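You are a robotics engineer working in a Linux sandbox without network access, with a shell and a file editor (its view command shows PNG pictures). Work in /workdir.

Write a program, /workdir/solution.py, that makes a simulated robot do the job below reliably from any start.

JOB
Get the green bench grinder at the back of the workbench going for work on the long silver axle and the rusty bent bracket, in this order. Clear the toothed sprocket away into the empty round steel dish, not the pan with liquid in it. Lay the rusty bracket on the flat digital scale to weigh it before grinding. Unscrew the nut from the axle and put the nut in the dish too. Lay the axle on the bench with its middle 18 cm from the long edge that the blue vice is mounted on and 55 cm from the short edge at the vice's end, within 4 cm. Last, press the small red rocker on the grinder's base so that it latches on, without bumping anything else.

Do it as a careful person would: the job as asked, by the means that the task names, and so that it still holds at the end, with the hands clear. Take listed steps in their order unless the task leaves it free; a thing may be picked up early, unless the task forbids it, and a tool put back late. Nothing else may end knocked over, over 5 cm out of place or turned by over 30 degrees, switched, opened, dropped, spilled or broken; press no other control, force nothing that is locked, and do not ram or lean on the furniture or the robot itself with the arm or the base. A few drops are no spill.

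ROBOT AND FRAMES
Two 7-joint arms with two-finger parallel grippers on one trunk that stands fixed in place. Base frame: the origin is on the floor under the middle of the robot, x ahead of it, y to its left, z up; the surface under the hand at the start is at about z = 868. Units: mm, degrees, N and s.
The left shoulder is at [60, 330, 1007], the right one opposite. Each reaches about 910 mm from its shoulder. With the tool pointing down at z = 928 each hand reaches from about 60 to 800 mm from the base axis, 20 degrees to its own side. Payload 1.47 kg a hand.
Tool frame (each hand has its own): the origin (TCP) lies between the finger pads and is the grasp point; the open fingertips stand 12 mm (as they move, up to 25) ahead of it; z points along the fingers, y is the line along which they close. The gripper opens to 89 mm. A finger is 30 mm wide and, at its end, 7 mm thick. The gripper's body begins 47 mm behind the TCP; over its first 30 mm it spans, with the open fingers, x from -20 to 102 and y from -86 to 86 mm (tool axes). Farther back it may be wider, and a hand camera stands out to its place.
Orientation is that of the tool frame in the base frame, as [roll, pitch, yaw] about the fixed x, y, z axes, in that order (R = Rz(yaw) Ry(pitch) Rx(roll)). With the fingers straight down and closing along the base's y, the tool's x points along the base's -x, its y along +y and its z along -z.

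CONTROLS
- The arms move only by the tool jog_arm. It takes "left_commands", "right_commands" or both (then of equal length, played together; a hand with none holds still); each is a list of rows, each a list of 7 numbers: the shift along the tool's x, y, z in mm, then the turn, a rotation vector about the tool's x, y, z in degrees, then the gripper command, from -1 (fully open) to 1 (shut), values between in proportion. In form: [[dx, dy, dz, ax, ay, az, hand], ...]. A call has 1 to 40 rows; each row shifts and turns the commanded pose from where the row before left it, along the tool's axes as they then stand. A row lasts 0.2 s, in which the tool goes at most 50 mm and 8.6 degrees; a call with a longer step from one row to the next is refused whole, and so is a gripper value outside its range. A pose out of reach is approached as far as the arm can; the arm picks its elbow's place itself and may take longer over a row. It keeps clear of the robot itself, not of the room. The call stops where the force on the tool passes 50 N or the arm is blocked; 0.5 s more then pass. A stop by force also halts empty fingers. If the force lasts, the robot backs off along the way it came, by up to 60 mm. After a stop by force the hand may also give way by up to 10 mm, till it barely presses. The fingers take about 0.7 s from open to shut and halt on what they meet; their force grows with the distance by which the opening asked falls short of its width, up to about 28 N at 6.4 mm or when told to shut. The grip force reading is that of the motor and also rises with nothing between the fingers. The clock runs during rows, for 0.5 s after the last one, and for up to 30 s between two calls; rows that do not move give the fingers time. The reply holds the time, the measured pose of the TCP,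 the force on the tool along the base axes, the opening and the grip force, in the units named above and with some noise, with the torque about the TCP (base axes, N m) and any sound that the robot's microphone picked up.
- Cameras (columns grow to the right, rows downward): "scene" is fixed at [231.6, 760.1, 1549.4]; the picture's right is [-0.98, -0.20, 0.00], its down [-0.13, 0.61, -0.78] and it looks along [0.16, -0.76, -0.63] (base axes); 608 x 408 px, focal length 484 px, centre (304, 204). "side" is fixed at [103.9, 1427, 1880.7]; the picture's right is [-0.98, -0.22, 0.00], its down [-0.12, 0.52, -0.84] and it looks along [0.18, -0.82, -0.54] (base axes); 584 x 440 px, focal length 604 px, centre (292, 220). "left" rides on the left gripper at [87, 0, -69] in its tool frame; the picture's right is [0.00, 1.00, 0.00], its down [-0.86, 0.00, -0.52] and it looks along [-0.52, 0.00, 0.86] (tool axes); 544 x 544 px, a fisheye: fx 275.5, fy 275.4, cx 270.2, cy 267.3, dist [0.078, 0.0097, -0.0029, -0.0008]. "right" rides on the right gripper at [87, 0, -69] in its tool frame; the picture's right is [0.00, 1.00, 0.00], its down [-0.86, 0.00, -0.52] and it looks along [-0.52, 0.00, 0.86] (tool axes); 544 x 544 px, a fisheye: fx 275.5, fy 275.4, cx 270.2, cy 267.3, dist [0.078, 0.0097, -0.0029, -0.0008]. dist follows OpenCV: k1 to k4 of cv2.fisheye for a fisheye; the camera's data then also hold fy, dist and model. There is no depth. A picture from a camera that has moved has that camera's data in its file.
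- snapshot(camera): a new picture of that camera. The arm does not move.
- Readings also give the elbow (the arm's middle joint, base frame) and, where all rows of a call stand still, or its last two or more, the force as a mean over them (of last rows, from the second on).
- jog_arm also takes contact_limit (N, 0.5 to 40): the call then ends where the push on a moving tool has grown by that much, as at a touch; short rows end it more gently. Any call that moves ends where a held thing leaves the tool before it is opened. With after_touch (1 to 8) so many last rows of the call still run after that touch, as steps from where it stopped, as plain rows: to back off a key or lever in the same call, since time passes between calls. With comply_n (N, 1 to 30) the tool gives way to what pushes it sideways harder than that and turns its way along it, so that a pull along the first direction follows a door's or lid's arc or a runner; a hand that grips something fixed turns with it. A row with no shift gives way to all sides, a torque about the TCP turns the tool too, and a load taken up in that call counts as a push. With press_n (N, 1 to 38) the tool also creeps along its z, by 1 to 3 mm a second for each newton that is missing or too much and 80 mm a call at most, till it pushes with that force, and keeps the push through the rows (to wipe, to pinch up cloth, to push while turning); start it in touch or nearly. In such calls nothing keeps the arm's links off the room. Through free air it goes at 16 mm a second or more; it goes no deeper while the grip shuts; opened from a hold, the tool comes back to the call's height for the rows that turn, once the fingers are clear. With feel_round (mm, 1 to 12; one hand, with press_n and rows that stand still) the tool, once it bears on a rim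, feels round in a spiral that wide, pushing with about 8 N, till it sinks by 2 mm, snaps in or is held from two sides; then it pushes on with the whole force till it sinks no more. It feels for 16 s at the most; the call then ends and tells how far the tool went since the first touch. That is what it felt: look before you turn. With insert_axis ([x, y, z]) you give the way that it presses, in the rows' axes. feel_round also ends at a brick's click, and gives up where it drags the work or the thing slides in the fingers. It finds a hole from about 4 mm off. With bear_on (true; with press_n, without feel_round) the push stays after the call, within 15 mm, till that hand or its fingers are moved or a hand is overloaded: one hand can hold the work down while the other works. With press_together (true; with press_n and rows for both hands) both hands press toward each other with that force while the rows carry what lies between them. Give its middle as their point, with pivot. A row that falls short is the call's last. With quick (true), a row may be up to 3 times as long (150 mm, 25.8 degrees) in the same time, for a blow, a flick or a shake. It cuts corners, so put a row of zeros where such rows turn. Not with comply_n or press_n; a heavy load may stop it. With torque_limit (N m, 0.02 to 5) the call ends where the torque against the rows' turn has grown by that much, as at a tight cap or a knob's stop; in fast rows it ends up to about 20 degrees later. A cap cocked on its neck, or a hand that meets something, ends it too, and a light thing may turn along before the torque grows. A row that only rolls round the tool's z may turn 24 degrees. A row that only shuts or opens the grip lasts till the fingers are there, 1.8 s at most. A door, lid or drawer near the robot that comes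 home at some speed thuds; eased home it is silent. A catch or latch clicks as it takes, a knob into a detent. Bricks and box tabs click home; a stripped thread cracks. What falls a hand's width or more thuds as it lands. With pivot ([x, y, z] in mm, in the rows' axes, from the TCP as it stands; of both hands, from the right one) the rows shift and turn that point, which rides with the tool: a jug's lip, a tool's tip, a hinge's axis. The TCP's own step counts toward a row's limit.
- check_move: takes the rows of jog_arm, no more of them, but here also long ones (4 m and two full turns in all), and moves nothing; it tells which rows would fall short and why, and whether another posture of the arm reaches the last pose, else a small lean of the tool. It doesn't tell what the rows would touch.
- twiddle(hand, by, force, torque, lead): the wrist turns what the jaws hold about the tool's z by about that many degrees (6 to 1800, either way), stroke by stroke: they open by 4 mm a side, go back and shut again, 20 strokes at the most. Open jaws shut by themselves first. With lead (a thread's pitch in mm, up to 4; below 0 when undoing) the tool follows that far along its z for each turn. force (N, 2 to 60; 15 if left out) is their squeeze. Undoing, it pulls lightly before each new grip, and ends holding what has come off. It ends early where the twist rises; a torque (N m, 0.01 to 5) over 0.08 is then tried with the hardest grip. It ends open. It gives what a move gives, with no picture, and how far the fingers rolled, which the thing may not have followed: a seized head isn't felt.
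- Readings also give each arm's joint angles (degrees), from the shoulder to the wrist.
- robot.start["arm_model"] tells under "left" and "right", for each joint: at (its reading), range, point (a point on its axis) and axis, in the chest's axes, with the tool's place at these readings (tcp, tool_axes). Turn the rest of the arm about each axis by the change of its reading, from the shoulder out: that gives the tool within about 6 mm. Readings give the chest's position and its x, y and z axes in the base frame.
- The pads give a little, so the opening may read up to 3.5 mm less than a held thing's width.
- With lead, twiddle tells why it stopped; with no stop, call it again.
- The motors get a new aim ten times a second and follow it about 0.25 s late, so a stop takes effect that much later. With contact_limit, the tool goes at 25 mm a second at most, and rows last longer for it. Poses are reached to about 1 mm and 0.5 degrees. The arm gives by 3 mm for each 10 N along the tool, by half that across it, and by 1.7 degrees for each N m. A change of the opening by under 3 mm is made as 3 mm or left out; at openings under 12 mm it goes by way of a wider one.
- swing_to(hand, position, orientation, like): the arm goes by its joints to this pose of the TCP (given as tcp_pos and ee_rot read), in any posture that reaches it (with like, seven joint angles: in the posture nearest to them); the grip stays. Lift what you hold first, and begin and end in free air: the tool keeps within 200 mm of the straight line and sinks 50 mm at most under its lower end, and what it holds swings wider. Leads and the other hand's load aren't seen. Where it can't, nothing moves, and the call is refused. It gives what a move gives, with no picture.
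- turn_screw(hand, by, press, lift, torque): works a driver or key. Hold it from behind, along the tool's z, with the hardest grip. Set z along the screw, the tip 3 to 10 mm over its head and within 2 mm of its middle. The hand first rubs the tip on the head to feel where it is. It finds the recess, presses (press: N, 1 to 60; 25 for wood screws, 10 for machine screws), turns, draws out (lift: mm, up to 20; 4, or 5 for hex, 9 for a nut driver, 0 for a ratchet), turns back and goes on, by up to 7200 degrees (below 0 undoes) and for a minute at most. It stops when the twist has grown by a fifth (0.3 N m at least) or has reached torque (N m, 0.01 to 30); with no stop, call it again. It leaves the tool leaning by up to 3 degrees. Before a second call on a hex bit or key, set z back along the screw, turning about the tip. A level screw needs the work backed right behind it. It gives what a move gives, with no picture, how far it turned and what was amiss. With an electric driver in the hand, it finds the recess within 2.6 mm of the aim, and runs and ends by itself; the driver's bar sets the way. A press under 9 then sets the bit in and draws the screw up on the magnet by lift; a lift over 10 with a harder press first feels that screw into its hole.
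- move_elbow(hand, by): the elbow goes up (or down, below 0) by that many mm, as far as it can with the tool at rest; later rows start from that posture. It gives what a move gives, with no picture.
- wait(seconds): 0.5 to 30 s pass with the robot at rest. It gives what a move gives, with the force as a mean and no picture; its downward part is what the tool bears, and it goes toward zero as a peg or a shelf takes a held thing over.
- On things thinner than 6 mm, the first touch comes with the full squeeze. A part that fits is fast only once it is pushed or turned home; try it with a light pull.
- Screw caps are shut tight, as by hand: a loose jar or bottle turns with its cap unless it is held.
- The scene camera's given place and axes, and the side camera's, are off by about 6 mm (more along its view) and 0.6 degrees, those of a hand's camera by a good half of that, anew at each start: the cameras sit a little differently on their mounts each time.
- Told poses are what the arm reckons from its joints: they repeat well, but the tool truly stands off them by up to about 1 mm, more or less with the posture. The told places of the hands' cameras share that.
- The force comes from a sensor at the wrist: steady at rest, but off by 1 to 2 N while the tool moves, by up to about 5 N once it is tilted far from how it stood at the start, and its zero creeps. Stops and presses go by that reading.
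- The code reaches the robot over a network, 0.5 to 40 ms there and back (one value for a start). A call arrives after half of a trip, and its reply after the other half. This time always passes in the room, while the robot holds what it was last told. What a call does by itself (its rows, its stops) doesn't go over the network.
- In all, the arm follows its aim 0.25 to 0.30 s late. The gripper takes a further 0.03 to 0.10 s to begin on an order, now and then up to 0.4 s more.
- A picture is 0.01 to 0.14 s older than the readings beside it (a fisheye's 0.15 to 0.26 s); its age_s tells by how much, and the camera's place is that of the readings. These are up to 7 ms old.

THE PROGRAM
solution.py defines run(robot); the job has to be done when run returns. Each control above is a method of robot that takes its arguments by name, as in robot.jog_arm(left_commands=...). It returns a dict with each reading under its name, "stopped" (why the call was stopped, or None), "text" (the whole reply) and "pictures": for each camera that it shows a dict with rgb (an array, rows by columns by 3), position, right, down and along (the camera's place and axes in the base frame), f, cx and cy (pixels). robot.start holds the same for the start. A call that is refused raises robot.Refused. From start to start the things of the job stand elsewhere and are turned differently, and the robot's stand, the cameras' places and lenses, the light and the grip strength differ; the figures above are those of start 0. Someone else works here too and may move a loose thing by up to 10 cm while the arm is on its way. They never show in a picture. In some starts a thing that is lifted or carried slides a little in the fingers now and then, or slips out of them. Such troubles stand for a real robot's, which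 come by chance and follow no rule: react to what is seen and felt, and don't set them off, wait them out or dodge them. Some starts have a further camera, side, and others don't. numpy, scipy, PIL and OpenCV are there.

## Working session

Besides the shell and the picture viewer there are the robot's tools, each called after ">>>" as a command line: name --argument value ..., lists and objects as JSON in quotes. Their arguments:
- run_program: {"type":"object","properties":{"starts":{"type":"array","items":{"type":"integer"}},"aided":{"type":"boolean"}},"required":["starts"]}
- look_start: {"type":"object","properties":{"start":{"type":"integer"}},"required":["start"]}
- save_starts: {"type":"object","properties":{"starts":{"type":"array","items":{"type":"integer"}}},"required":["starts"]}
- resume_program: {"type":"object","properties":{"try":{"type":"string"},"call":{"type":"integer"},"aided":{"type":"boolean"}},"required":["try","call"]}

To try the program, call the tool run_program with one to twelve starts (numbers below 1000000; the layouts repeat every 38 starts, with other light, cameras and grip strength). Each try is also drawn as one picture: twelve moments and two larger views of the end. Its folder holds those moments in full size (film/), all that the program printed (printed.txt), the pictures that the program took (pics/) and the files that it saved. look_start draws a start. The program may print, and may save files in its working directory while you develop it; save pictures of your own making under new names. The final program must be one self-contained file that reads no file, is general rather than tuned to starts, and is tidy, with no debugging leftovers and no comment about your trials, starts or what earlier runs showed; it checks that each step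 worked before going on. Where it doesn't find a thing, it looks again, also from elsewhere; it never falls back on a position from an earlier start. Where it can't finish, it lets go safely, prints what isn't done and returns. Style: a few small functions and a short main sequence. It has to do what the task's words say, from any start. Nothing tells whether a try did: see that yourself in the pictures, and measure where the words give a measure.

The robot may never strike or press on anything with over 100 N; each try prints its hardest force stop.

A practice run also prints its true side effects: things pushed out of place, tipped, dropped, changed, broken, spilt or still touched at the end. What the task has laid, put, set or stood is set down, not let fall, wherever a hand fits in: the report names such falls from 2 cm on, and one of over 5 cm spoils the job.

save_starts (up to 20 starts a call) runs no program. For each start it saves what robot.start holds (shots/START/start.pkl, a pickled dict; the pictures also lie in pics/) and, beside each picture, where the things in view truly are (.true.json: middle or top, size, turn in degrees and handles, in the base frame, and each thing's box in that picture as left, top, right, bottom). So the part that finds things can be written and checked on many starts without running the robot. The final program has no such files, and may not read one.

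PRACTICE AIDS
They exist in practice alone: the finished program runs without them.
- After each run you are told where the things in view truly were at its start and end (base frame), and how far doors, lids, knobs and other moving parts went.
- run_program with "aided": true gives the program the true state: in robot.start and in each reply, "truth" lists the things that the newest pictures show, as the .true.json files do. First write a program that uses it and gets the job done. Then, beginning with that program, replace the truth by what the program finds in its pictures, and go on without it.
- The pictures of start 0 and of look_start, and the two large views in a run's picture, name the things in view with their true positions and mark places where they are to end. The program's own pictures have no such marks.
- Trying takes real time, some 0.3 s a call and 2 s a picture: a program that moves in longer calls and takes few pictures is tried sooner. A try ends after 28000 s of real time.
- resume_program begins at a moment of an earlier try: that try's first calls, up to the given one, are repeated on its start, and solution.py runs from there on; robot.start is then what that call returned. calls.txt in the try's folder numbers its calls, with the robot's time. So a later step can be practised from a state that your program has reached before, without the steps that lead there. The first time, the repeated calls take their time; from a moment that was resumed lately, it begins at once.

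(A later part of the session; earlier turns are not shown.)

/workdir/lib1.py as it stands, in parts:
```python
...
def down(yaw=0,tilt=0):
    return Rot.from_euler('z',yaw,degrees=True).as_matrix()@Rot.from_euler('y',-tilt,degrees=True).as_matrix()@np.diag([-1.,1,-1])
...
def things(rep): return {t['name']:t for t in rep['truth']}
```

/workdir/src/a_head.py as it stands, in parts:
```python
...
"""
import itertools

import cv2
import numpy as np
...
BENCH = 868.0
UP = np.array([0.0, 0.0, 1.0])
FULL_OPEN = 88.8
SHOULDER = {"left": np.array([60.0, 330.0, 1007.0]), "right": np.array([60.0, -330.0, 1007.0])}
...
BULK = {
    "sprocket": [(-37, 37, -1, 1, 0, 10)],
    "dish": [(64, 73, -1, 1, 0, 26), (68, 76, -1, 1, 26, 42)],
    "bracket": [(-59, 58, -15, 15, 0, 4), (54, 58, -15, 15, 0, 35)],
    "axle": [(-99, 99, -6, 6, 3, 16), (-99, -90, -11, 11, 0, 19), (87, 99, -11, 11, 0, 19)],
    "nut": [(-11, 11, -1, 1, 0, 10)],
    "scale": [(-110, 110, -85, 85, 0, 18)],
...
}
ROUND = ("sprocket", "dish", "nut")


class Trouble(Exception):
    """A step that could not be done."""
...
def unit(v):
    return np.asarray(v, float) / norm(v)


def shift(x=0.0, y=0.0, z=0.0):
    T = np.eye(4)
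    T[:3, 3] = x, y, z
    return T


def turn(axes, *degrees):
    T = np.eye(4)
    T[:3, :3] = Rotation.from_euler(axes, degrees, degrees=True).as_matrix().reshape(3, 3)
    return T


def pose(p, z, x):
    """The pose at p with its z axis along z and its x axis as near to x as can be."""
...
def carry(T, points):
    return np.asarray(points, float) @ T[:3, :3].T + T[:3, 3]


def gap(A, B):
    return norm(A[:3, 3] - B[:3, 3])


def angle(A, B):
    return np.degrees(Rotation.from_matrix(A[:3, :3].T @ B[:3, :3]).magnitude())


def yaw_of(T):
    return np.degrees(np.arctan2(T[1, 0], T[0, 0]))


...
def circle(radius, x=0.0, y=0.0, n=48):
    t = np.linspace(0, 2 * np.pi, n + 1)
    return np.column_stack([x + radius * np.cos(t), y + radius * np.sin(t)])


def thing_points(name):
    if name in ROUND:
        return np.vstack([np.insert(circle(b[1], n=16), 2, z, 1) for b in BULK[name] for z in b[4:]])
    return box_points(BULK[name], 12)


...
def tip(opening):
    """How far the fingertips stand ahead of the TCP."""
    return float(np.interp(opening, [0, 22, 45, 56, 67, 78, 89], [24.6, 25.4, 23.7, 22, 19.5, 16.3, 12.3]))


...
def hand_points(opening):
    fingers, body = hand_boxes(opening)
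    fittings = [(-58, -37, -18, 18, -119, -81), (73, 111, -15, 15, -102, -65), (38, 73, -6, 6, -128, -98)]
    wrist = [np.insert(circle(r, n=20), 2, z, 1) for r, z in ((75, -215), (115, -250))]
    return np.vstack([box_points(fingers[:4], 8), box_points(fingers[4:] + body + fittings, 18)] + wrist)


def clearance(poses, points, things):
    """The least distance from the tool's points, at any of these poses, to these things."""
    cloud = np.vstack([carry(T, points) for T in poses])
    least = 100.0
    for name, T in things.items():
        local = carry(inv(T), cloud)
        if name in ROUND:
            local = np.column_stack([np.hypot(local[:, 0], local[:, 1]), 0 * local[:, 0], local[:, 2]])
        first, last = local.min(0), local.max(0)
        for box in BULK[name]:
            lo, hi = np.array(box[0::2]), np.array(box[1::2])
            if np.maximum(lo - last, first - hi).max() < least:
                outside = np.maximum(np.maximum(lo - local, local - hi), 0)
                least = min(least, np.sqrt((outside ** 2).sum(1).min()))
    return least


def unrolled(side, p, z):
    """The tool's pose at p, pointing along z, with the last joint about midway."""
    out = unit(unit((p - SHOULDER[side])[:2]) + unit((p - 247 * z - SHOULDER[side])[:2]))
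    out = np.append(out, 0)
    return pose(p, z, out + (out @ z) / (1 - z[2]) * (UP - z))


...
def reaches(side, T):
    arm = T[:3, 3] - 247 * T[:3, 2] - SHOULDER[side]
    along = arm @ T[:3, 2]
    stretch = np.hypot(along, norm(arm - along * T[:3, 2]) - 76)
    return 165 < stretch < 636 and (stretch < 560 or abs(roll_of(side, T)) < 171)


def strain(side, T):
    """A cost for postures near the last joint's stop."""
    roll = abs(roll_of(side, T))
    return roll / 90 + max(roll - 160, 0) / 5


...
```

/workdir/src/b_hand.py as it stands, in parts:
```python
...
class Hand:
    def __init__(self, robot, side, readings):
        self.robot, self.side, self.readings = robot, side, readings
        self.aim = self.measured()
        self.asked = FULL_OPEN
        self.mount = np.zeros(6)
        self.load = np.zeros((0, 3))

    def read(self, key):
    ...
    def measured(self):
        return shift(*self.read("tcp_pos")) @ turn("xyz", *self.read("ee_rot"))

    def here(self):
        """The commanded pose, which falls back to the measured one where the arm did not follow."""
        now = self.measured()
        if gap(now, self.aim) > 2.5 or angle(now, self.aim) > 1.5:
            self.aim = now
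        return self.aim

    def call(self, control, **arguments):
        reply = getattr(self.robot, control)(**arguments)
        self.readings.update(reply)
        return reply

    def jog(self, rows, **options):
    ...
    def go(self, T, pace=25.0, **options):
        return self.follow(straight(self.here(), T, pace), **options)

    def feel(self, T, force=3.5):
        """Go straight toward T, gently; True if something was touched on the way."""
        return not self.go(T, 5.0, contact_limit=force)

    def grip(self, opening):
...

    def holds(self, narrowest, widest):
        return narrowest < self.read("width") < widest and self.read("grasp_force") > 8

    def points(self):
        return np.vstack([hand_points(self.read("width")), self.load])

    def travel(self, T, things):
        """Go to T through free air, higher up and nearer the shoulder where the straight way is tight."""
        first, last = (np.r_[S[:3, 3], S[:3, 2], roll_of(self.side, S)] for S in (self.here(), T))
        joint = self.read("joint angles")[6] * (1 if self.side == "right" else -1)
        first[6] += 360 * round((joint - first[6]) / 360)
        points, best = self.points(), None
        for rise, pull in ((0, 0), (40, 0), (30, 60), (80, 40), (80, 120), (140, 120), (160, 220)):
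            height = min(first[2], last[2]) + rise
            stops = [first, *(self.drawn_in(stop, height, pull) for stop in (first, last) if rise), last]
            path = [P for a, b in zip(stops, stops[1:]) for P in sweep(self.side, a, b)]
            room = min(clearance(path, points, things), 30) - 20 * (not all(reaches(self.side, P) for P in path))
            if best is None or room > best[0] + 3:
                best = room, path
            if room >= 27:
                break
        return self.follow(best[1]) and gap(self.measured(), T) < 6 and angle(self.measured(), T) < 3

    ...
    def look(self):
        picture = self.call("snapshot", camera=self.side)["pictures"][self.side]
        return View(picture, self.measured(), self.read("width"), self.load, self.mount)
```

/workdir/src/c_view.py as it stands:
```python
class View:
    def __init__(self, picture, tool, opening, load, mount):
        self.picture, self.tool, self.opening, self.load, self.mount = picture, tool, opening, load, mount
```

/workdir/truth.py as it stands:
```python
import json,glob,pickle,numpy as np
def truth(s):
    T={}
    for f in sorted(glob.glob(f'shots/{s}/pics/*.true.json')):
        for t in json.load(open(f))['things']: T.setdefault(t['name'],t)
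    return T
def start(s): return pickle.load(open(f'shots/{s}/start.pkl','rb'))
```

```bash
cd /workdir; mkdir -p old; cp -r src old/src1; python - <<'E'
import re
s=open('src/a_head.py').read()
s=s.replace('''import itertools
''','''import itertools
from collections import namedtuple
''')
s=s.replace('''    "nut": [(-11''','''    "shaft": [(-99, 99, -6, 6, 1, 16), (-99, -90, -11, 11, 0, 19)],
    "nut": [(-11''')
s=s.replace('''ROUND = ("sprocket", "dish", "nut")
''','''ROUND = ("sprocket", "dish", "nut")
FLOOR = {"bench": 0.0, "mark": 0.0, "dish": 14.0, "scale": 18.0}
''')
open('src/a_head.py','w').write(s)
s=open('src/b_hand.py').read()
s=s.replace('''        self.load = np.zeros((0, 3))
''','''        self.held = None
''')
s=s.replace('''    def feel(self, T, force=3.5):
        """Go straight toward T, gently; True if something was touched on the way."""
        return not self.go(T, 5.0, contact_limit=force)
''','''    def feel(self, T, force=3.5, pace=5.0):
        """Go straight toward T, gently; True if something was touched on the way."""
        return not self.go(T, pace, contact_limit=force)
''')
s=s.replace('''    def holds(self, narrowest, widest):
        return narrowest < self.read("width") < widest and self.read("grasp_force") > 8

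    def points(self):
        return np.vstack([hand_points(self.read("width")), self.load])
''','''    def holds(self):
        """Whether the thing that was taken is still between the fingers; if not, it is written off."""
        if self.held and not max(self.held.width - 4, 2) < self.read("width") < self.held.width + 4:
            self.held = None
        return self.held is not None

    def load(self):
        return load_points(self.held) if self.held else np.zeros((0, 3))
''')
s=s.replace("points, best = self.points(), None",'points, best = np.vstack([hand_points(self.read("width")), self.load()]), None')
s=s.replace("self.load, self.mount","self.load(), self.mount")
open('src/b_hand.py','w').write(s)
E
cat > src/d_plan.py <<'E'


# ---------------------------------------------------------------- grips and resting places

Grip = namedtuple("Grip", "name tool opening width cost")
Plan = namedtuple("Plan", "score hand grip tool hover")
NO_PLAN = Plan(-np.inf, None, None, None, None)
TOP_DOWN = turn("x", 180)
HOVER = 105.0


def grips(name):
    """Ways to take a thing: the tool's pose in the thing's frame, the opening before and the width when held."""
    def pinch(place, opening, width, cost=0.0):
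        return Grip(name, place @ shift(z=tip(width) + 0.7) @ TOP_DOWN, opening, width, cost)

    if name == "sprocket":
        return [pinch(turn("z", 90 + (k + 0.5) * 360 / 14), opening, 72, cost)
                for k in range(14) for opening, cost in ((FULL_OPEN, 0), (81, 4))]
    if name == "nut":
        return [pinch(turn("z", 60 * k), opening, 19, cost) for k in range(6) for opening, cost in ((40, 0), (28, 3))]
    if name != "bracket":
        return [pinch(shift(x) @ turn("z", flip), opening, 12, abs(x) / 4 + (45 - opening) / 5)
                for x in (0, 15, -15, -35) for opening in (45, 26) for flip in (180, 0)[:1 + (name == "shaft")]]
    out = []
    for lean, flip in itertools.product((0, 12, -12, 22, -22, 32, -32, 42, -42), (0, 180)):
        tool = shift(z=18 + 15 * abs(np.sin(np.radians(lean)))) @ turn("y", lean) @ TOP_DOWN @ turn("z", flip)
        tool = tool @ shift(z=-14)
        out += [Grip(name, shift(56, aside) @ turn("z", 90) @ tool, opening, 4.5, abs(lean) / 8 + abs(aside) / 3 + cost)
                for aside in (0, 8, -8) for opening, cost in ((34, 0), (18, 3))]
        out.append(Grip(name, shift(54, 0, -2) @ tool, 50, 30, 8 + abs(lean) / 8))
    return out


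def load_points(grip):
    return carry(inv(grip.tool), thing_points(grip.name))


def berths(things, name, onto):
    """Where a thing may be set down: its pose there, the lean of the hand, and a cost."""
    yaws = [turn("z", a) for a in range(0, 360, 20)]
    place = things[onto] @ shift(z=FLOOR[onto])
    if onto == "bench":
        return [(place @ shift(x, y) @ yaw, 0, abs(y - 400) / 100)
                for x in (110, 200, 290) for y in (280, 350, 420, 650) for yaw in yaws[::3]]
    if onto == "scale":
        return [(place @ shift(x) @ yaw, 0, (18 - x) / 4) for x in (18, 0) for yaw in yaws]
    if onto == "mark":
        return [(place @ shift(x, y) @ turn("z", a), 0, np.hypot(x, y) / 6 + abs(np.cos(np.radians(a))) * 4)
                for x, y in [(0, 0), *circle(24, n=8)[1:]] for a in range(0, 360, 15)]
    if name == "sprocket":
        return [(place @ yaw @ shift(aside), lean, lean / 3 + (aside == 0) * 4)
                for lean in (0, 8, 16) for aside in (13, -13, 0) for yaw in yaws]
    return [(place @ yaw @ shift(aside), lean, lean / 5)
            for lean in (0, 12, 24) for aside in (45, -45, 38, -38) for yaw in yaws]


def without(things, *names):
    return {name: T for name, T in things.items() if name in BULK and name not in names}


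def best_way(hand, T, points, things, load=None):
    """(score, hover pose) of the freest straight way up from a pose at the work."""
    best = -np.inf, None
    if not reaches(hand.side, T) or carry(T, points[points[:, 2] < -40])[:, 2].min() < BENCH + 12:
        return best
    if any(gap(T, failed) < 12 and angle(T, failed) < 10 for failed in hand.failed):
        return best
    for way in [UP] + [-T[:3, 2]] * int(T[2, 2] > -0.99) + [UP - [0.6, 0, 0]] * (load is not None):
        path = [shift(*way * height / way[2]) @ T for height in (0, 12, 25, 45, 70, HOVER)]
        room = min(clearance(path, points, things), 12)
        if load is not None and room > best[0]:
            room = min(room, 3 * clearance(path[1:], load, things))
        if room > max(1.5, best[0] + 0.5) and reaches(hand.side, path[-1]):
            best = room, path[-1]
        if best[0] == 12:
            break
    return best[0] - strain(hand.side, T), best[1]


def detour(hand, T):
    """A small cost for leaving the hand's present pose."""
    return min(norm((T - hand.here())[:2, 3]) / 80 + angle(T, hand.here()) / 15, 2.0)


def leaned(side, T, degrees):
    """T tipped about the fingertips, so that the fingers point further out from the shoulder."""
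    tips = shift(*carry(T, [0, 0, 16]))
    out = turn("z", np.degrees(np.arctan2(*(T[:3, 3] - SHOULDER[side])[1::-1])))
    return tips @ out @ turn("y", -degrees) @ inv(out) @ inv(tips) @ T


def plan_berth(things, hand, grip, onto):
    """The best way to set down a thing that is held with this grip."""
    points = np.vstack([hand_points(grip.width + 10), load_points(grip)])
    around, best = without(things, grip.name, onto if onto == "scale" else None), NO_PLAN
    for rest, lean, cost in sorted(berths(things, grip.name, onto), key=lambda berth: berth[2]):
        if grip.name in ROUND:
            rest = rest @ turn("z", -yaw_of(grip.tool))
        T = leaned(hand.side, rest @ grip.tool, lean)
        cost += detour(hand, T)
        if 12 - cost - strain(hand.side, T) > best.score:
            score, hover = best_way(hand, T, points, around)
            if score - cost > best.score:
                best = Plan(score - cost, hand, grip, T, hover)
    return best


def plan_grip(things, hands, name, onto):
    """The best way to take a thing, with a grip in which it can also be set down."""
    around, options = without(things, name, resting_on(things, things[name], ("scale",))), []
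    for grip, hand in itertools.product(grips(name), hands):
        T = things[name] @ grip.tool
        score, hover = best_way(hand, T, hand_points(grip.opening), around, load_points(grip))
        far = norm((T[:3, 3] - SHOULDER[hand.side])[:2]) / 200
        options.append(Plan(score - grip.cost - far - detour(hand, T), hand, grip, T, hover))
    best, onward = NO_PLAN, {}
    for plan in sorted(options, key=lambda option: -option.score):
        if plan.score + 12 > best.score:
            key = plan.hand.side, (name not in ROUND) and plan.grip.tool[:3, :3].round(1).tobytes()
            if key not in onward:
                onward[key] = max(plan_berth(things, plan.hand, plan.grip, onto).score, -40)
            if plan.score + onward[key] > best.score:
                best = plan._replace(score=plan.score + onward[key])
    return best


def resting_on(things, T, surfaces=("dish", "scale")):
    """What lies under a thing with this pose."""
    for name in surfaces:
        x, y = abs(carry(inv(things[name]), T[:3, 3])[:2]) if name in things else (np.inf, np.inf)
        if (np.hypot(x, y) < 66) if name == "dish" else (x < 105 and y < 80):
            return name
    return "bench"


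def plan_press(things, hands):
    """The best way to set shut fingertips just before the lower half of the rocker."""
    best, points = NO_PLAN, hand_points(0)
    for hand, lean, aside in itertools.product(hands, (22, 26, 30, 33), (0, -12, -25, 12, 25, -40, 40)):
        T = things["grinder"] @ shift(-5, 0, 20) @ turn("z", aside) @ turn("y", 180 - lean) @ shift(15, 0, -tip(0))
        score, hover = best_way(hand, T, points, without(things))
        cost = abs(aside) / 20 + abs(lean - 26) / 10 + abs(T[1, 3] - SHOULDER[hand.side][1]) / 100
        if score + strain(hand.side, T) > 4 and score - cost > best.score:
            best = Plan(score - cost, hand, None, T, hover)
    return best


def plan_slide(things, hands):
    """(way to set shut fingertips inside the dish, their stroke) that makes room at the rocker."""
    for distance, bearing in itertools.product((18, 28, 38), (180, 150, -150, 120, -120, 90, -90)):
        way = (things["grinder"] @ turn("z", bearing))[:3, 0]
        moved = shift(*way * distance) @ things["dish"]
        if clearance([moved], thing_points("dish"), without(things, "dish", "sprocket", "nut")) < 4:
            continue
        if plan_press({**without(things, "sprocket", "nut"), "dish": moved}, hands).score < 4:
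            continue
        tips = things["dish"][:3, 3] + 42 * way + 30 * UP
        options = []
        for hand, flip, lean in itertools.product(hands, (1, -1), (0, 12, 24)):
            T = leaned(hand.side, pose(tips + tip(0) * UP, -UP, flip * np.cross(UP, way)), lean)
            score, hover = best_way(hand, T, hand_points(0), without(things))
            options.append(Plan(score - lean / 5, hand, None, T, hover))
        best = max(options, key=lambda option: option.score)
        if best.hover is not None:
            return best, way * (distance + 17)
    raise Trouble("there is no room for a hand at the rocker")
E
cat > src/e_job.py <<'E'


# ---------------------------------------------------------------- the work

class Job:
    def __init__(self, robot):
        readings = dict(robot.start)
        self.hands = self.left, self.right = [Hand(robot, side, readings) for side in ("left", "right")]
        self.things = {}

    def travel(self, hand, T):
        """Bring a hand to T, after the other one has made way."""
        self.park(self.right if hand is self.left else self.left)
        return hand.travel(T, without(self.things))

    def park(self, hand):
        """Move a hand off to its own side; a load stays low over the bench."""
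        out = np.sign(SHOULDER[hand.side][1])
        T = unrolled(hand.side, np.array([230, 520 * out, 1190]), -UP)
        if hand.holds() and hand is self.left:
            T = self.things["bench"] @ shift(140, 720, 70) @ turn("z", -90) @ hand.held.tool
        if gap(hand.here(), T) > 20:
            hand.travel(T, without(self.things))

    def approach(self, planner, name, opening=None):
        """Hover over the planned pose and look, until the plan holds for what is seen; then return that plan."""
        plan = planner()
        for _ in range(6):
            if plan.hover is None:
                break
            hand, loaded = plan.hand, plan.hand.held
            if opening is not None:
                hand.grip(plan.grip.opening if plan.grip else opening)
            arrived = self.travel(hand, plan.hover)
            if loaded and not hand.holds():
                break
            if not arrived:
                hand.failed.append(plan.tool)
            self.update(hand, name)
            last, plan = plan, planner()
            if plan.hand is hand and gap(plan.hover, last.hover) < 25 and angle(plan.hover, last.hover) < 15:
                if plan.grip and opening is not None and plan.grip.opening != hand.asked:
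                    hand.grip(plan.grip.opening)
                if hand.go(plan.hover):
                    return plan
        return NO_PLAN

    def take(self, name, onto, hands):
        """Pick a thing up and return the hand that holds it."""
        for hand in self.hands:
            if hand.holds() and hand.held.name == name:
                return hand
        for hand in self.hands:
            if hand.holds():
                self.set_down(hand, "bench")
        for _ in range(6):
            if name not in self.things:
                self.seek(name)
            plan = self.approach(lambda: plan_grip(self.things, hands, name, onto), name, FULL_OPEN)
            if plan.hover is None:
                raise Trouble(f"no hand fits round the {name}")
            if self.pick(plan):
                return plan.hand
        raise Trouble(f"the {name} would not stay in the fingers")

    def pick(self, plan):
        hand, grip, T = plan.hand, plan.grip, plan.tool
        if grip.name == "bracket":
            hand.feel(T)
        else:
            hand.feel(shift(z=-9) @ T)
            hand.go(shift(z=tip(grip.width) - tip(grip.opening) + 0.7) @ hand.here())
        if gap(hand.here(), T) < 4.5:
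            hand.grip(0)
            hand.held = grip
        else:
            hand.failed.append(T)
        if hand.holds():
            del self.things[grip.name]
            hand.go(shift(z=8) @ hand.here(), 8.0)
            hand.feel(plan.hover, 10.0)
        if not hand.holds():
            hand.grip(grip.opening)
            hand.go(plan.hover)
            self.update(hand, grip.name, T)
        return hand.holds()

    def set_down(self, hand, onto):
        """Lower what a hand holds until it rests, let go, and look where it lies."""
        grip = hand.held
        for _ in range(4):
            plan = self.approach(lambda: plan_berth(self.things, hand, grip, onto), onto)
            if plan.hover is None and hand.holds() and onto != "bench":
                return self.set_down(hand, "bench")
            if plan.hover is not None and self.lower(plan):
                hand.grip(grip.width + 10)
                hand.held = None
                hand.go(plan.hover, 15.0)
            if not hand.holds():
                lost_at = hand.here() if plan.hover is None else plan.tool
                hand.grip(FULL_OPEN)
                return self.update(hand, grip.name, lost_at @ inv(grip.tool))
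        raise Trouble(f"there is no place to set the {grip.name} down")

    def lower(self, plan):
        """Go down until the load bears on the surface; rise again if it is met at the wrong height."""
        hand, T = plan.hand, plan.tool
        near = shift(*(plan.hover - T)[:3, 3] * 22 / HOVER) @ T
        if not hand.feel(near) and not hand.feel(shift(z=4) @ T, 7.0, 2.5):
            hand.feel(shift(z=-9) @ T, 5.0, 2.0)
        if hand.holds() and -7 < hand.here()[2, 3] - T[2, 3] < 20:
            return True
        hand.go(plan.hover)
        return False

    def lies_on(self, name, onto):
        T = self.things[name]
        return gap(T, self.things[onto]) < 30 if onto == "mark" else resting_on(self.things, T) == onto

    def put(self, name, onto):
        for _ in range(6):
            self.placed = False
            self.set_down(self.take(name, onto, self.hands), onto)
            if self.lies_on(name, onto):
                return
        raise Trouble(f"the {name} did not come to rest in its place")

    def unscrew(self):
        for _ in range(5):
            grip = self.take("axle", "mark", [self.left]).held
            station = self.things["bench"] @ shift(190, 450, 130) @ turn("z", -90) @ turn("y", -35)
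            if self.travel(self.left, station @ grip.tool) and self.left.holds() and self.twist_nut():
                return
            if self.left.holds():
                self.set_down(self.left, "bench")
        raise Trouble("the nut does not come off")

    def twist_nut(self):
        left, right = self.hands
        grip = left.held

        def at_nut(advance):
            return left.here() @ inv(grip.tool) @ pose([106.5 + advance, 0, 9.5], [-1, 0, 0], [0, 1, 0])

        right.grip(60)
        pivot = left.here() @ inv(grip.tool) @ shift(70)
        right.travel(pivot @ turn("z", 35) @ inv(pivot) @ at_nut(70), without(self.things))
        right.look()
        right.go(at_nut(60))
        right.look()
        left.look()
        right.feel(at_nut(0))
        for k in range(7):
            reply = right.call("twiddle", hand="right", by=-720, force=20, lead=-1.5)
            right.held = grips("nut")[0]
            if right.holds() or not left.holds():
                break
            right.go(at_nut(3 * (k + 1)))
        right.asked = 0 if right.held else 60
        came_off = right.holds()
        right.feel(right.here() @ shift(z=-45))
        if came_off and left.held:
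            left.held = grip._replace(name="shaft")
        return came_off

    def slide_dish(self):
        plan, stroke = plan_slide(self.things, self.hands)
        hand = plan.hand
        hand.grip(0)
        if self.travel(hand, plan.hover) and not hand.feel(plan.tool):
            hand.feel(shift(*stroke) @ plan.tool, 10.0, 3.0)
            hand.go(shift(*-8 * unit(stroke)) @ hand.here(), 5.0)
        hand.go(shift(z=HOVER) @ hand.here())
        hand.grip(FULL_OPEN)
        self.update(hand, "dish")

    def switch_on(self):
        for _ in range(4):
            if plan_press(self.things, self.hands).hover is None:
                self.slide_dish()
            plan = self.approach(lambda: plan_press(self.things, self.hands), "grinder", 0)
            if plan.hover is not None and self.press(plan):
                return
        raise Trouble("the rocker did not latch")

    def press(self, plan):
        hand, T = plan.hand, plan.tool
        hand.heard = ""
        if hand.feel(T):
            hand.failed.append(T)
        else:
            for force in (10, 22, 38):
                hand.feel(shift(*self.things["grinder"][:3, 0] * 20) @ T, force, 1.2)
                hand.go(T, 5.0)
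                if "click" in hand.heard:
                    break
        hand.go(plan.hover)
        return "click" in hand.heard

    def let_go(self):
        for hand in self.hands:
            if hand.holds():
                self.set_down(hand, "bench")
        for hand in self.hands:
            self.park(hand)


def run(robot):
    job = Job(robot)
    steps = [("look over the bench", job.survey),
             ("put the sprocket in the dish", lambda: job.put("sprocket", "dish")),
             ("lay the bracket on the scale", lambda: job.put("bracket", "scale")),
             ("unscrew the nut", job.unscrew),
             ("put the nut in the dish", lambda: job.put("nut", "dish")),
             ("lay the axle in its place", lambda: job.put("shaft", "mark")),
             ("switch the grinder on", job.switch_on)]
    try:
        while steps:
            steps[0][1]()
            steps.pop(0)
    except (Trouble, robot.Refused) as trouble:
        print(f"Stopped, as {trouble}. Not done:", "; ".join(words for words, _ in steps))
    job.let_go()
E
python - <<'E'
s=open('/workdir/src/b_hand.py').read()
s=s.replace('''        self.held = None

    def read''','''        self.held, self.failed, self.heard = None, [], ""

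    def read''')
s=s.replace('''        self.readings.update(reply)
''','''        self.readings.update(reply)
        self.heard += "".join(line for line in reply["text"].splitlines() if line.startswith("heard"))
''')
open('/workdir/src/b_hand.py','w').write(s)
E
cat > src/z_truth.py <<'E'


# ---- development only
NAMES = {"sprocket": "greasy drive sprocket", "dish": "steel parts dish", "bracket": "rusty exhaust hanger",
         "axle": "front wheel axle", "shaft": "front wheel axle", "nut": "axle nut", "scale": "kitchen scale"}
TRUE = {}
def true_pose(TRUE, name):
    if name in NAMES:
        t = TRUE[NAMES[name]]
        yaw = t["yaw"] + {"scale": 90, "axle": -90, "shaft": -90}.get(name, 0)
        return shift(*t["centre"][:2], t["foot_top_z"][0]) @ turn("z", yaw)
    w = TRUE["workbench"]["top"]
    return shift(w[0] - 600, w[1] - 547.5, 868) @ shift(*{"bench": (240, -340), "mark": (420, 210), "grinder": (691.5, -120), "vice": (378, -170)}[name])
def _tour(self, hands):
    views = []
    for hand in hands:
        y = np.sign(SHOULDER[hand.side][1])
        for p, z, x in (([360, 70 + 290 * y, 1150], [0.45, 0, -1], [1, 0, 0]),
                        ([600, 30 + 230 * y, 1170], [0.45, 0, -1], [1, 0, 0]),
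                        ([520, 10 + 60 * y, 1150], [0.45, 0, -1], [1, 0, 0]),
                        ([440, 20 + 120 * y, 1130], -UP, [0.2, -y, 0])):
            self.travel(hand, pose(p, z, x))
            views.append(hand.look())
    return views
def _survey(self):
    _tour(self, self.hands[::-1])
    for n in ("bench", "mark", "grinder", "vice", "scale", "dish", "sprocket", "bracket", "axle"):
        self.things[n] = true_pose(TRUE, n)
def _seek(self, name):
    _tour(self, [h for h in self.hands if not h.held])
    self.things[name] = true_pose(TRUE, name)
def _update(self, hand, name, near=None):
    hand.look()
    if near is not None and NAMES[name] not in [t["name"] for t in hand.readings["truth"]]:
        _seek(self, name)
    for n in list(self.things) + [name]:
        self.things[n] = true_pose(TRUE, n)
Job.survey, Job.update, Job.seek = _survey, _update, _seek
E
cat > src/z_log.py <<'E'


# ---- development only
import pickle, time, inspect
SEEN, SHOTS = {}, []
LOG = []
def log(*a):
    LOG.append(" ".join(map(str, a)))
_call, _look, _run = Hand.call, Hand.look, run
def call(self, control, **a):
    r = _call(self, control, **a)
    for t in r.get("truth") or []:
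        old = SEEN.get(t["name"])
        if old and "centre" in t and control == "snapshot" and norm(np.subtract(old["centre"], t["centre"])) > 3 and "button" not in t["name"]:
            log("   truth:", t["name"], old["centre"], "->", t["centre"], t.get("yaw"), t.get("tilt"), t.get("foot_top_z"))
        SEEN[t["name"]] = t
        if "TRUE" in globals(): TRUE[t["name"]] = t
    if control != "snapshot":
        extra = r["text"].split("chest axes")[-1].split("\n", 1)[1:]
        why = [f.function for f in inspect.stack()[1:9] if f.function not in ("jog", "follow", "go", "<lambda>", "run")][:3]
        log(f"{r['time']:6.1f} {self.side[0]}", "/".join(why), self.read("tcp_pos"), "w", self.read("width"), "F", self.read("wrist_force"),
              "J", [int(j) for j in self.read("joint angles")], *[e.replace("\n", " | ").replace("the force on the tool changed by as much as was asked; the commanded pose now lies on the row's line, as far along as the tool got","TOUCH")[:250] for e in extra])
    return r
def look(self):
    v = _look(self)
    why = [f.function for f in inspect.stack()[1:6]]
    SHOTS.append(dict(side=self.side, picture={k: x for k, x in v.picture.items() if k != "rgb"}, png=cv2.imencode(".png", v.picture["rgb"])[1], tool=self.measured(), opening=self.read("width"), load=self.load(), held=self.held and tuple(self.held), mount=self.mount.copy(), truth=dict(SEEN), now=[t["name"] for t in self.readings.get("truth") or []], why=why, time=self.readings["time"], things=dict(JOB[0].things), tools={h.side: (h.measured(), h.held and tuple(h.held)) for h in JOB[0].hands}))
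    log("   look", len(SHOTS) - 1, self.side, why[:3])
    return v
Hand.call, Hand.look = call, look
JOB = []
_init = Job.__init__
def init(self, robot):
    _init(self, robot); JOB.append(self)
Job.__init__ = init
def run(robot):
    for t in robot.start.get("truth") or []:
        SEEN[t["name"]] = t
        if "TRUE" in globals(): TRUE[t["name"]] = t
    t0 = time.time()
    try:
        _run(robot)
    finally:
        pickle.dump(dict(start=robot.start, shots=SHOTS), open("shots.pkl", "wb"))
        open("log.txt", "w").write("\n".join(LOG) + "\n")
        print("real time %.0f cpu %.0f" % (time.time() - t0, time.process_time()))
E
cat > plan_test.py <<'E'
import sys,time; from truth import *
import solution as S
class R: pass
for s in (map(int,sys.argv[1:]) if sys.argv[1:] else range(38)):
    r=R(); r.start=start(s); j=S.Job(r); T={**truth(s)}
    if 'kitchen scale' not in T:
        w=T['workbench']['top']; T['kitchen scale']=dict(centre=[w[0]-20,w[1]-377,877],yaw=-90,foot_top_z=[868,886])
    for n in ("bench","mark","grinder","vice","scale","dish","sprocket","bracket","axle"): j.things[n]=S.true_pose(T,n)
    out=[s]; t=time.time()
    for name,onto in(('sprocket','dish'),('bracket','scale'),('axle','mark'),('nut','dish')):
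        if name=='nut': h,g=j.right,S.grips('nut')[0]; p=None
        else:
            p=S.plan_grip(j.things,j.hands if name!='axle' else [j.left],name,onto)
            if p.hover is None: out.append(name+' NONE'); continue
            h,g=p.hand,p.grip
        b=S.plan_berth(j.things,h,g,onto)
        out.append(f"{name[:3]} {h.side[0]}"+(f" o{g.opening:.0f} w{g.width:.0f} l{np.degrees(np.arccos(-g.tool[2,2])):.0f} s{p.score-b.score:.0f}" if p else '')+f" b{b.score:.0f}"+(f" l{np.degrees(np.arccos(-b.tool[2,2])):.0f}" if b.tool is not None else ''))
        if b.tool is not None: j.things[name]=b.tool@S.inv(g.tool)
    p=S.plan_press(j.things,j.hands); out.append('press %.1f'%p.score+(p.hand.side[0] if p.hand else ''))
    if p.hover is None:
        p,st=S.plan_slide(j.things,j.hands); out.append(f'slide {p.hand.side} {p.score:.0f} {st.round()}')
    print(*out,'%.1fs'%(time.time()-t),sep=' | ',flush=True)
E
rm src/d_job.py; cat src/a_head.py src/b_hand.py src/c_view.py src/d_plan.py src/e_job.py src/z_truth.py src/z_log.py > solution.py; time python plan_test.py
```

```text
0 | spr l o89 w72 l0 s8 b4 l0 | bra l o34 w4 l0 s6 b10 l0 | axl l o45 w12 l0 s7 b9 l0 | nut r b-1 l0 | press 7.1r | 4.8s
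1 | spr l o89 w72 l0 s8 b-4 l16 | bra r o34 w4 l32 s3 b10 l32 | axl l o45 w12 l0 s7 b9 l0 | nut r b-inf | press 5.8r | 3.5s
2 | spr l o89 w72 l0 s7 b4 l0 | bra r o50 w30 l22 s-4 b10 l22 | axl l o45 w12 l0 s7 b9 l0 | nut r b-1 l0 | press 6.1r | 4.4s
3 | spr l o89 w72 l0 s7 b4 l0 | bra l o34 w4 l12 s4 b10 l12 | axl l o45 w12 l0 s7 b9 l0 | nut r b-1 l0 | press 6.1r | 4.6s
4 | spr r o89 w72 l0 s8 b4 l0 | bra l o34 w4 l0 s6 b10 l0 | axl l o45 w12 l0 s7 b9 l0 | nut r b-0 l0 | press 7.1r | 5.4s
5 | spr l o89 w72 l0 s8 b4 l0 | bracket NONE | axl l o45 w12 l0 s7 b9 l0 | nut r b-1 l0 | press 0.6r | 4.7s
6 | spr l o89 w72 l0 s9 b4 l0 | bra l o34 w4 l22 s2 b9 l22 | axl l o45 w12 l0 s7 b9 l0 | nut r b-1 l0 | press 6.7r | 5.0s
7 | spr l o89 w72 l0 s8 b4 l0 | bra r o50 w30 l42 s-7 b10 l42 | axl l o45 w12 l0 s7 b9 l0 | nut r b-1 l0 | press 7.1r | 4.7s
8 | spr r o89 w72 l0 s7 b4 l0 | bra l o34 w4 l0 s6 b10 l0 | axl l o45 w12 l0 s7 b9 l0 | nut r b-inf | press -inf | slide right 5 [-55.   0.   0.] | 11.4s
9 | spr l o89 w72 l0 s8 b4 l0 | bra l o34 w4 l0 s7 b10 l0 | axl l o45 w12 l0 s7 b9 l0 | nut r b-1 l0 | press 6.7r | 5.0s
10 | spr l o89 w72 l0 s8 b4 l0 | bra l o18 w4 l12 s-6 b10 l12 | axl l o45 w12 l0 s7 b9 l0 | nut r b-1 l0 | press 6.7r | 5.8s
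11 | spr l o89 w72 l0 s8 b4 l0 | bra r o34 w4 l12 s6 b9 l12 | axl l o45 w12 l0 s7 b9 l0 | nut r b-1 l0 | press 7.1r | 5.3s
12 | spr l o89 w72 l0 s8 b4 l0 | bra r o34 w4 l32 s2 b10 l32 | axl l o45 w12 l0 s7 b9 l0 | nut r b-1 l0 | press 6.1r | 3.6s
13 | spr l o89 w72 l0 s8 b4 l0 | bra l o34 w4 l0 s5 b10 l0 | axl l o45 w12 l0 s7 b9 l0 | nut r b-1 l0 | press 6.7r | 4.8s
14 | spr l o89 w72 l0 s8 b4 l0 | bra r o34 w4 l22 s4 b10 l22 | axl l o45 w12 l0 s7 b9 l0 | nut r b-1 l0 | press 6.3r | 6.0s
15 | spr l o89 w72 l0 s8 b4 l0 | bra r o50 w30 l42 s-12 b10 l42 | axl l o45 w12 l0 s7 b9 l0 | nut r b-1 l0 | press 6.7r | 5.7s
16 | spr l o89 w72 l0 s8 b4 l0 | bra l o34 w4 l0 s5 b10 l0 | axl l o45 w12 l0 s7 b9 l0 | nut r b-1 l0 | press 6.7r | 5.3s
17 | spr l o89 w72 l0 s9 b4 l0 | bra r o34 w4 l32 s3 b10 l32 | axl l o45 w12 l0 s7 b9 l0 | nut r b-1 l0 | press 6.7r | 4.7s
18 | spr l o89 w72 l0 s7 b4 l0 | bra r o34 w4 l32 s2 b10 l32 | axl l o45 w12 l0 s7 b9 l0 | nut r b-1 l0 | press 6.1r | 4.4s
19 | spr l o89 w72 l0 s8 b4 l0 | bra r o34 w4 l32 s-1 b10 l32 | axl l o45 w12 l0 s7 b9 l0 | nut r b-1 l0 | press 6.1r | 4.4s
20 | spr l o89 w72 l0 s8 b4 l0 | bra l o34 w4 l0 s6 b10 l0 | axl l o45 w12 l0 s7 b9 l0 | nut r b-1 l0 | press 7.1r | 6.1s
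21 | spr l o89 w72 l0 s9 b4 l0 | bra r o34 w4 l22 s4 b10 l22 | axl l o45 w12 l0 s7 b9 l0 | nut r b-1 l0 | press 6.3r | 5.2s
22 | spr l o89 w72 l0 s8 b4 l0 | bra r o34 w4 l12 s6 b10 l12 | axl l o45 w12 l0 s7 b9 l0 | nut r b-1 l0 | press 6.7r | 5.2s
23 | spr l o89 w72 l0 s9 b4 l0 | bra l o34 w4 l0 s6 b10 l0 | axl l o45 w12 l0 s7 b9 l0 | nut r b-1 l0 | press 7.1r | 5.0s
24 | spr l o89 w72 l0 s8 b4 l0 | bra r o34 w4 l22 s4 b10 l22 | axl l o45 w12 l0 s7 b9 l0 | nut r b-1 l0 | press 7.1r | 5.2s
25 | spr l o89 w72 l0 s8 b4 l0 | bra r o18 w4 l22 s-5 b9 l22 | axl l o45 w12 l0 s7 b9 l0 | nut r b-1 l0 | press 7.1r | 4.0s
26 | spr l o89 w72 l0 s8 b4 l0 | bra l o34 w4 l0 s7 b10 l0 | axl l o45 w12 l0 s7 b9 l0 | nut r b-1 l0 | press 7.1r | 5.0s
27 | spr l o89 w72 l0 s8 b4 l0 | bra l o34 w4 l0 s6 b10 l0 | axl l o45 w12 l0 s7 b9 l0 | nut r b-1 l0 | press 6.7r | 4.8s
28 | spr l o89 w72 l0 s7 b4 l0 | bra r o34 w4 l32 s2 b10 l32 | axl l o45 w12 l0 s7 b9 l0 | nut r b-1 l0 | press 6.1r | 3.7s
29 | spr l o89 w72 l0 s8 b1 l16 | bra r o34 w4 l32 s2 b10 l32 | axl l o45 w12 l0 s6 b9 l0 | nut r b-inf | press 5.8r | 3.4s
30 | spr l o89 w72 l0 s9 b4 l0 | bra r o34 w4 l12 s6 b10 l12 | axl l o45 w12 l0 s7 b9 l0 | nut r b-1 l0 | press 6.7r | 4.8s
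31 | spr l o89 w72 l0 s9 b4 l0 | bra r o34 w4 l0 s7 b9 l0 | axl l o45 w12 l0 s7 b9 l0 | nut r b-1 l0 | press 7.2r | 5.2s
32 | spr l o89 w72 l0 s7 b4 l0 | bra l o34 w4 l12 s4 b10 l12 | axl l o45 w12 l0 s7 b9 l0 | nut r b-1 l0 | press 6.1r | 4.2s
33 | spr l o89 w72 l0 s8 b4 lnan | bra l o34 w4 l0 s6 b10 l0 | axl l o45 w12 l0 s7 b9 l0 | nut r b-1 lnan | press 6.3r | 5.1s
34 | spr l o89 w72 l0 s8 b4 l0 | bra l o34 w4 l0 s6 b10 l0 | axl l o45 w12 l0 s7 b9 l0 | nut r b-1 l0 | press 6.3r | 5.5s
35 | spr l o89 w72 l0 s8 b4 l0 | bra r o34 w4 l12 s6 b10 l12 | axl l o45 w12 l0 s7 b9 l0 | nut r b-1 l0 | press 6.7r | 5.8s
36 | spr l o89 w72 l0 s8 b4 l0 | bra r o34 w4 l22 s5 b10 l22 | axl l o45 w12 l0 s7 b9 l0 | nut r b-1 l0 | press 6.3r | 4.4s
37 | spr l o89 w72 l0 s8 b4 l0 | bracket NONE | axl l o45 w12 l0 s7 b9 l0 | nut r b-1 l0 | press 7.1r | 5.9s/workdir/plan_test.py:17: RuntimeWarning: invalid value encountered in arccos
  out.append(f"{name[:3]} {h.side[0]}"+(f" o{g.opening:.0f} w{g.width:.0f} l{np.degrees(np.arccos(-g.tool[2,2])):.0f} s{p.score-b.score:.0f}" if p else '')+f" b{b.score:.0f}"+(f" l{np.degrees(np.arccos(-b.tool[2,2])):.0f}" if b.tool is not None else ''))

real	3m12.768s
user	3m7.730s
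sys	0m4.150s
```

```bash
cd /workdir; python - <<'E'
s=open('src/a_head.py').read()
s=s.replace('''                outside = np.maximum(np.maximum(lo - local, local - hi), 0)
                least = min(least, np.sqrt((outside ** 2).sum(1).min()))
''','''                outside = np.maximum(lo - local, local - hi)
                least = min(least, (norm(np.maximum(outside, 0), axis=1) + np.minimum(outside.max(1), 0)).min())
''').replace('''at any of these poses, to these things."""''','''at any of these poses, to these things; below 0 inside them."""''')
s=s.replace("if np.maximum(lo - last, first - hi).max() < least:","if np.maximum(lo - last, first - hi).max() < max(least, 0):")
open('src/a_head.py','w').write(s)
s=open('src/d_plan.py').read()
s=s.replace('''            room = min(room, 3 * clearance(path[1:], load, things))
''','''            room -= max(min(clearance([T], load, things), 6) - clearance(path[1:], load, things), 0)
''')
s=s.replace('''    return [(place @ yaw @ shift(aside), lean, lean / 5)
            for lean in (0, 12, 24) for aside in (45, -45, 38, -38) for yaw in yaws]
''','''    spots = [place @ yaw @ shift(aside) for aside in (42, 36, 26) for yaw in yaws]
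    return [(spot @ turn("z", a), lean, lean / 5 + max(56 - gap(spot, things["sprocket"]), 0) / 2 + (a % 180 > 0) * 3)
            for spot in spots for a in range(0, 360, 45) for lean in (0, 12, 24)]
''')
s=s.replace('''    around, best = without(things, grip.name, onto if onto == "scale" else None), NO_PLAN
''','''    around, best = without(things, grip.name, {"scale": "scale", "dish": "sprocket"}.get(onto)), NO_PLAN
''')
open('src/d_plan.py','w').write(s)
E
cat > b.sh <<'E'
cat src/a_head.py src/b_hand.py src/c_view.py src/d_plan.py src/e_job.py "$@" > solution.py
E
sh b.sh src/z_truth.py src/z_log.py; python plan_test.py 0 1 5 8 29 37 2>/dev/null; cat > /tmp/a.py <<'E'
import sys; sys.path.insert(0,'/workdir')
from truth import *
import solution as S
class R: pass
r=R(); r.start=start(5); j=S.Job(r); T=truth(5)
for n in ("bench","mark","grinder","vice","scale","dish","sprocket","bracket","axle"): j.things[n]=S.true_pose(T,n)
for g in S.grips('bracket'):
    P=j.things['bracket']@g.tool
    c=S.clearance([P],S.hand_points(g.opening),S.without(j.things,'bracket'))
    if c>-3: print(P[:3,3].round(),P[:3,2].round(2),P[:3,0].round(2),g.opening,round(c,1),S.reaches('right',P),S.best_way(j.right,P,S.hand_points(g.opening),S.without(j.things,'bracket'))[0])
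E
python /tmp/a.py
```

```text
0 | spr l o89 w72 l0 s8 b4 l0 | bra l o34 w4 l0 s6 b10 l0 | axl l o45 w12 l0 s7 b9 l0 | nut r b1 l0 | press 7.1r | 6.9s
1 | spr l o89 w72 l0 s8 b-4 l16 | bra r o34 w4 l32 s3 b10 l32 | axl l o45 w12 l0 s7 b9 l0 | nut r b-5 l0 | press 5.8r | 7.3s
5 | spr l o89 w72 l0 s8 b4 l0 | bracket NONE | axl l o45 w12 l0 s7 b9 l0 | nut r b1 l0 | press 0.6r | 6.4s
8 | spr r o89 w72 l0 s7 b4 l0 | bra l o34 w4 l0 s6 b10 l0 | axl l o45 w12 l0 s7 b9 l0 | nut r b-0 l0 | press -inf | slide right 5 [-55.   0.   0.] | 16.5s
29 | spr l o89 w72 l0 s8 b1 l16 | bra r o34 w4 l32 s2 b10 l32 | axl l o45 w12 l0 s6 b9 l0 | nut r b1 l0 | press 5.8r | 4.3s
37 | spr l o89 w72 l0 s8 b4 l0 | bra r o50 w30 l42 s-14 b10 l42 | axl l o45 w12 l0 s7 b9 l0 | nut r b1 l0 | press 7.1r | 8.2s
[ 664. -185.  906.] [ 0.67  0.06 -0.74] [-0.74 -0.06 -0.67] 34 -1.5 True -inf
[ 664. -185.  906.] [ 0.67  0.06 -0.74] [-0.74 -0.06 -0.67] 18 -1.5 True -inf
```

```bash
cd /workdir; cat > /tmp/a.py <<'E'
import sys; sys.path.insert(0,'/workdir')
from truth import *
import solution as S
class R: pass
for s in (5,37,15):
  r=R(); r.start=start(s); j=S.Job(r); T=truth(s)
  for n in ("bench","mark","grinder","vice","scale","dish","sprocket","bracket","axle"): j.things[n]=S.true_pose(T,n)
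  out=[]
  for g in S.grips('bracket'):
    P=j.things['bracket']@g.tool; pts=S.hand_points(g.opening); loc=S.carry(S.inv(j.things['grinder'])@P,pts)
    best=(99,)
    for k,b in enumerate(S.BULK['grinder']):
        o=np.maximum(np.array(b[0::2])-loc,loc-np.array(b[1::2])); d=np.linalg.norm(np.maximum(o,0),axis=1)+np.minimum(o.max(1),0)
        if d.min()<best[0]: best=(round(d.min(),1),k,pts[d.argmin()].round().tolist(),loc[d.argmin()].round().tolist())
    out.append((best,P[:3,2].round(2),P[:3,0].round(2),g.opening,round(S.carry(P,pts[pts[:,2]<-40])[:,2].min()-868)))
  print(s)
  for o in sorted(out,key=lambda o:-o[0][0])[:9]: print(*o)
E
python /tmp/a.py; ls runs/003* runs/006* | head -40
```

```text
5
(np.float64(-1.5), 3, [-24.0, -53.0, -45.0], [-36.0, -119.0, 88.0]) [ 0.67  0.06 -0.74] [-0.74 -0.06 -0.67] 34 12
(np.float64(-1.5), 3, [-24.0, -53.0, -45.0], [-36.0, -119.0, 88.0]) [ 0.67  0.06 -0.74] [-0.74 -0.06 -0.67] 18 12
(np.float64(-9.4), 3, [-24.0, -53.0, -45.0], [-28.0, -118.0, 88.0]) [ 0.67  0.06 -0.74] [-0.74 -0.06 -0.67] 34 12
(np.float64(-9.4), 3, [-24.0, -53.0, -45.0], [-28.0, -118.0, 88.0]) [ 0.67  0.06 -0.74] [-0.74 -0.06 -0.67] 18 12
(np.float64(-9.6), 3, [35.0, 53.0, -45.0], [-27.0, -118.0, 95.0]) [ 0.67  0.06 -0.74] [0.74 0.06 0.67] 34 56
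(np.float64(-9.6), 3, [35.0, 53.0, -45.0], [-27.0, -118.0, 95.0]) [ 0.67  0.06 -0.74] [0.74 0.06 0.67] 18 56
(np.float64(-9.7), 3, [35.0, 53.0, -45.0], [-19.0, -117.0, 95.0]) [ 0.67  0.06 -0.74] [0.74 0.06 0.67] 34 56
(np.float64(-9.7), 3, [35.0, 53.0, -45.0], [-19.0, -117.0, 95.0]) [ 0.67  0.06 -0.74] [0.74 0.06 0.67] 18 56
(np.float64(-10.7), 3, [-24.0, -53.0, -45.0], [-25.0, -118.0, 89.0]) [ 0.53  0.05 -0.85] [-0.84 -0.07 -0.53] 34 34
37
(np.float64(43.1), 6, [-15.0, 25.0, 10.0], [-72.0, 116.0, 35.0]) [ 0.52  0.08 -0.85] [-0.84 -0.13 -0.53] 50 32
(np.float64(41.9), 6, [-15.0, 25.0, 16.0], [-70.0, 117.0, 34.0]) [ 0.66  0.1  -0.74] [-0.73 -0.12 -0.67] 50 10
(np.float64(40.9), 5, [111.0, -15.0, -65.0], [-52.0, 110.0, 159.0]) [ 0.66  0.1  -0.74] [0.73 0.12 0.67] 50 54
(np.float64(37.6), 6, [-58.0, 18.0, -81.0], [-64.0, 111.0, 131.0]) [ 0.37  0.06 -0.93] [-0.92 -0.15 -0.37] 50 53
(np.float64(20.8), 6, [-58.0, 18.0, -81.0], [-45.0, 114.0, 124.0]) [ 0.21  0.03 -0.98] [-0.97 -0.15 -0.21] 50 70
(np.float64(18.6), 5, [111.0, -15.0, -65.0], [-30.0, 113.0, 150.0]) [ 0.52  0.08 -0.85] [0.84 0.13 0.53] 50 61
(np.float64(6.4), 4, [93.0, -68.0, -250.0], [15.0, -83.0, 234.0]) [-0.06  0.37 -0.93] [ 0.15 -0.92 -0.37] 34 55
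(np.float64(6.4), 4, [93.0, -68.0, -250.0], [15.0, -83.0, 234.0]) [-0.06  0.37 -0.93] [ 0.15 -0.92 -0.37] 18 55
(np.float64(6.0), 6, [-58.0, 18.0, -81.0], [-24.0, 117.0, 111.0]) [-0.  0. -1.] [-0.99 -0.16  0.  ] 50 73
15
(np.float64(6.4), 3, [15.0, 38.0, -12.0], [-42.0, -122.0, 56.0]) [ 0.65  0.15 -0.74] [0.72 0.17 0.67] 50 54
(np.float64(6.4), 3, [-15.0, -38.0, -12.0], [-42.0, -122.0, 56.0]) [ 0.65  0.15 -0.74] [-0.72 -0.17 -0.67] 50 10
(np.float64(3.3), 3, [-15.0, -38.0, -20.0], [-40.0, -122.0, 60.0]) [ 0.52  0.12 -0.85] [-0.83 -0.19 -0.53] 50 32
(np.float64(-2.7), 1, [-14.0, 62.0, -38.0], [16.0, -55.0, 77.0]) [ 0.08 -0.37 -0.93] [-0.21  0.9  -0.37] 18 55
(np.float64(-2.7), 1, [14.0, -62.0, -38.0], [16.0, -55.0, 77.0]) [ 0.08 -0.37 -0.93] [ 0.21 -0.9   0.37] 18 69
(np.float64(-3.5), 3, [35.0, 53.0, -45.0], [-34.0, -135.0, 93.0]) [ 0.52  0.12 -0.85] [0.83 0.19 0.53] 50 61
(np.float64(-4.5), 1, [-14.0, 62.0, -38.0], [17.0, -63.0, 77.0]) [ 0.08 -0.37 -0.93] [-0.21  0.9  -0.37] 18 55
(np.float64(-4.5), 1, [14.0, -62.0, -38.0], [17.0, -63.0, 77.0]) [ 0.08 -0.37 -0.93] [ 0.21 -0.9   0.37] 18 69
(np.float64(-4.8), 1, [-14.0, 62.0, -38.0], [18.0, -64.0, 75.0]) [ 0.05 -0.2  -0.98] [-0.22  0.95 -0.21] 18 72
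runs/003_start0:
ax1.pkl
ax1.png
ax2.pkl
ax2.png
ax3.pkl
ax3.png
br1.pkl
br1.png
br2.pkl
br2.png
calls.txt
film
film.png
g-100.pkl
g-100.png
g-25.pkl
g-25.png
g-50.pkl
g-50.png
g-75.pkl
g-75.png
g0.pkl
g0.png
g100.pkl
g100.png
g25.pkl
g25.png
g50.pkl
g50.png
g75.pkl
g75.png
l0.pkl
l0.png
pics
printed.txt
sc1.pkl
sc1.png
sc2.pkl
sc2.png
```

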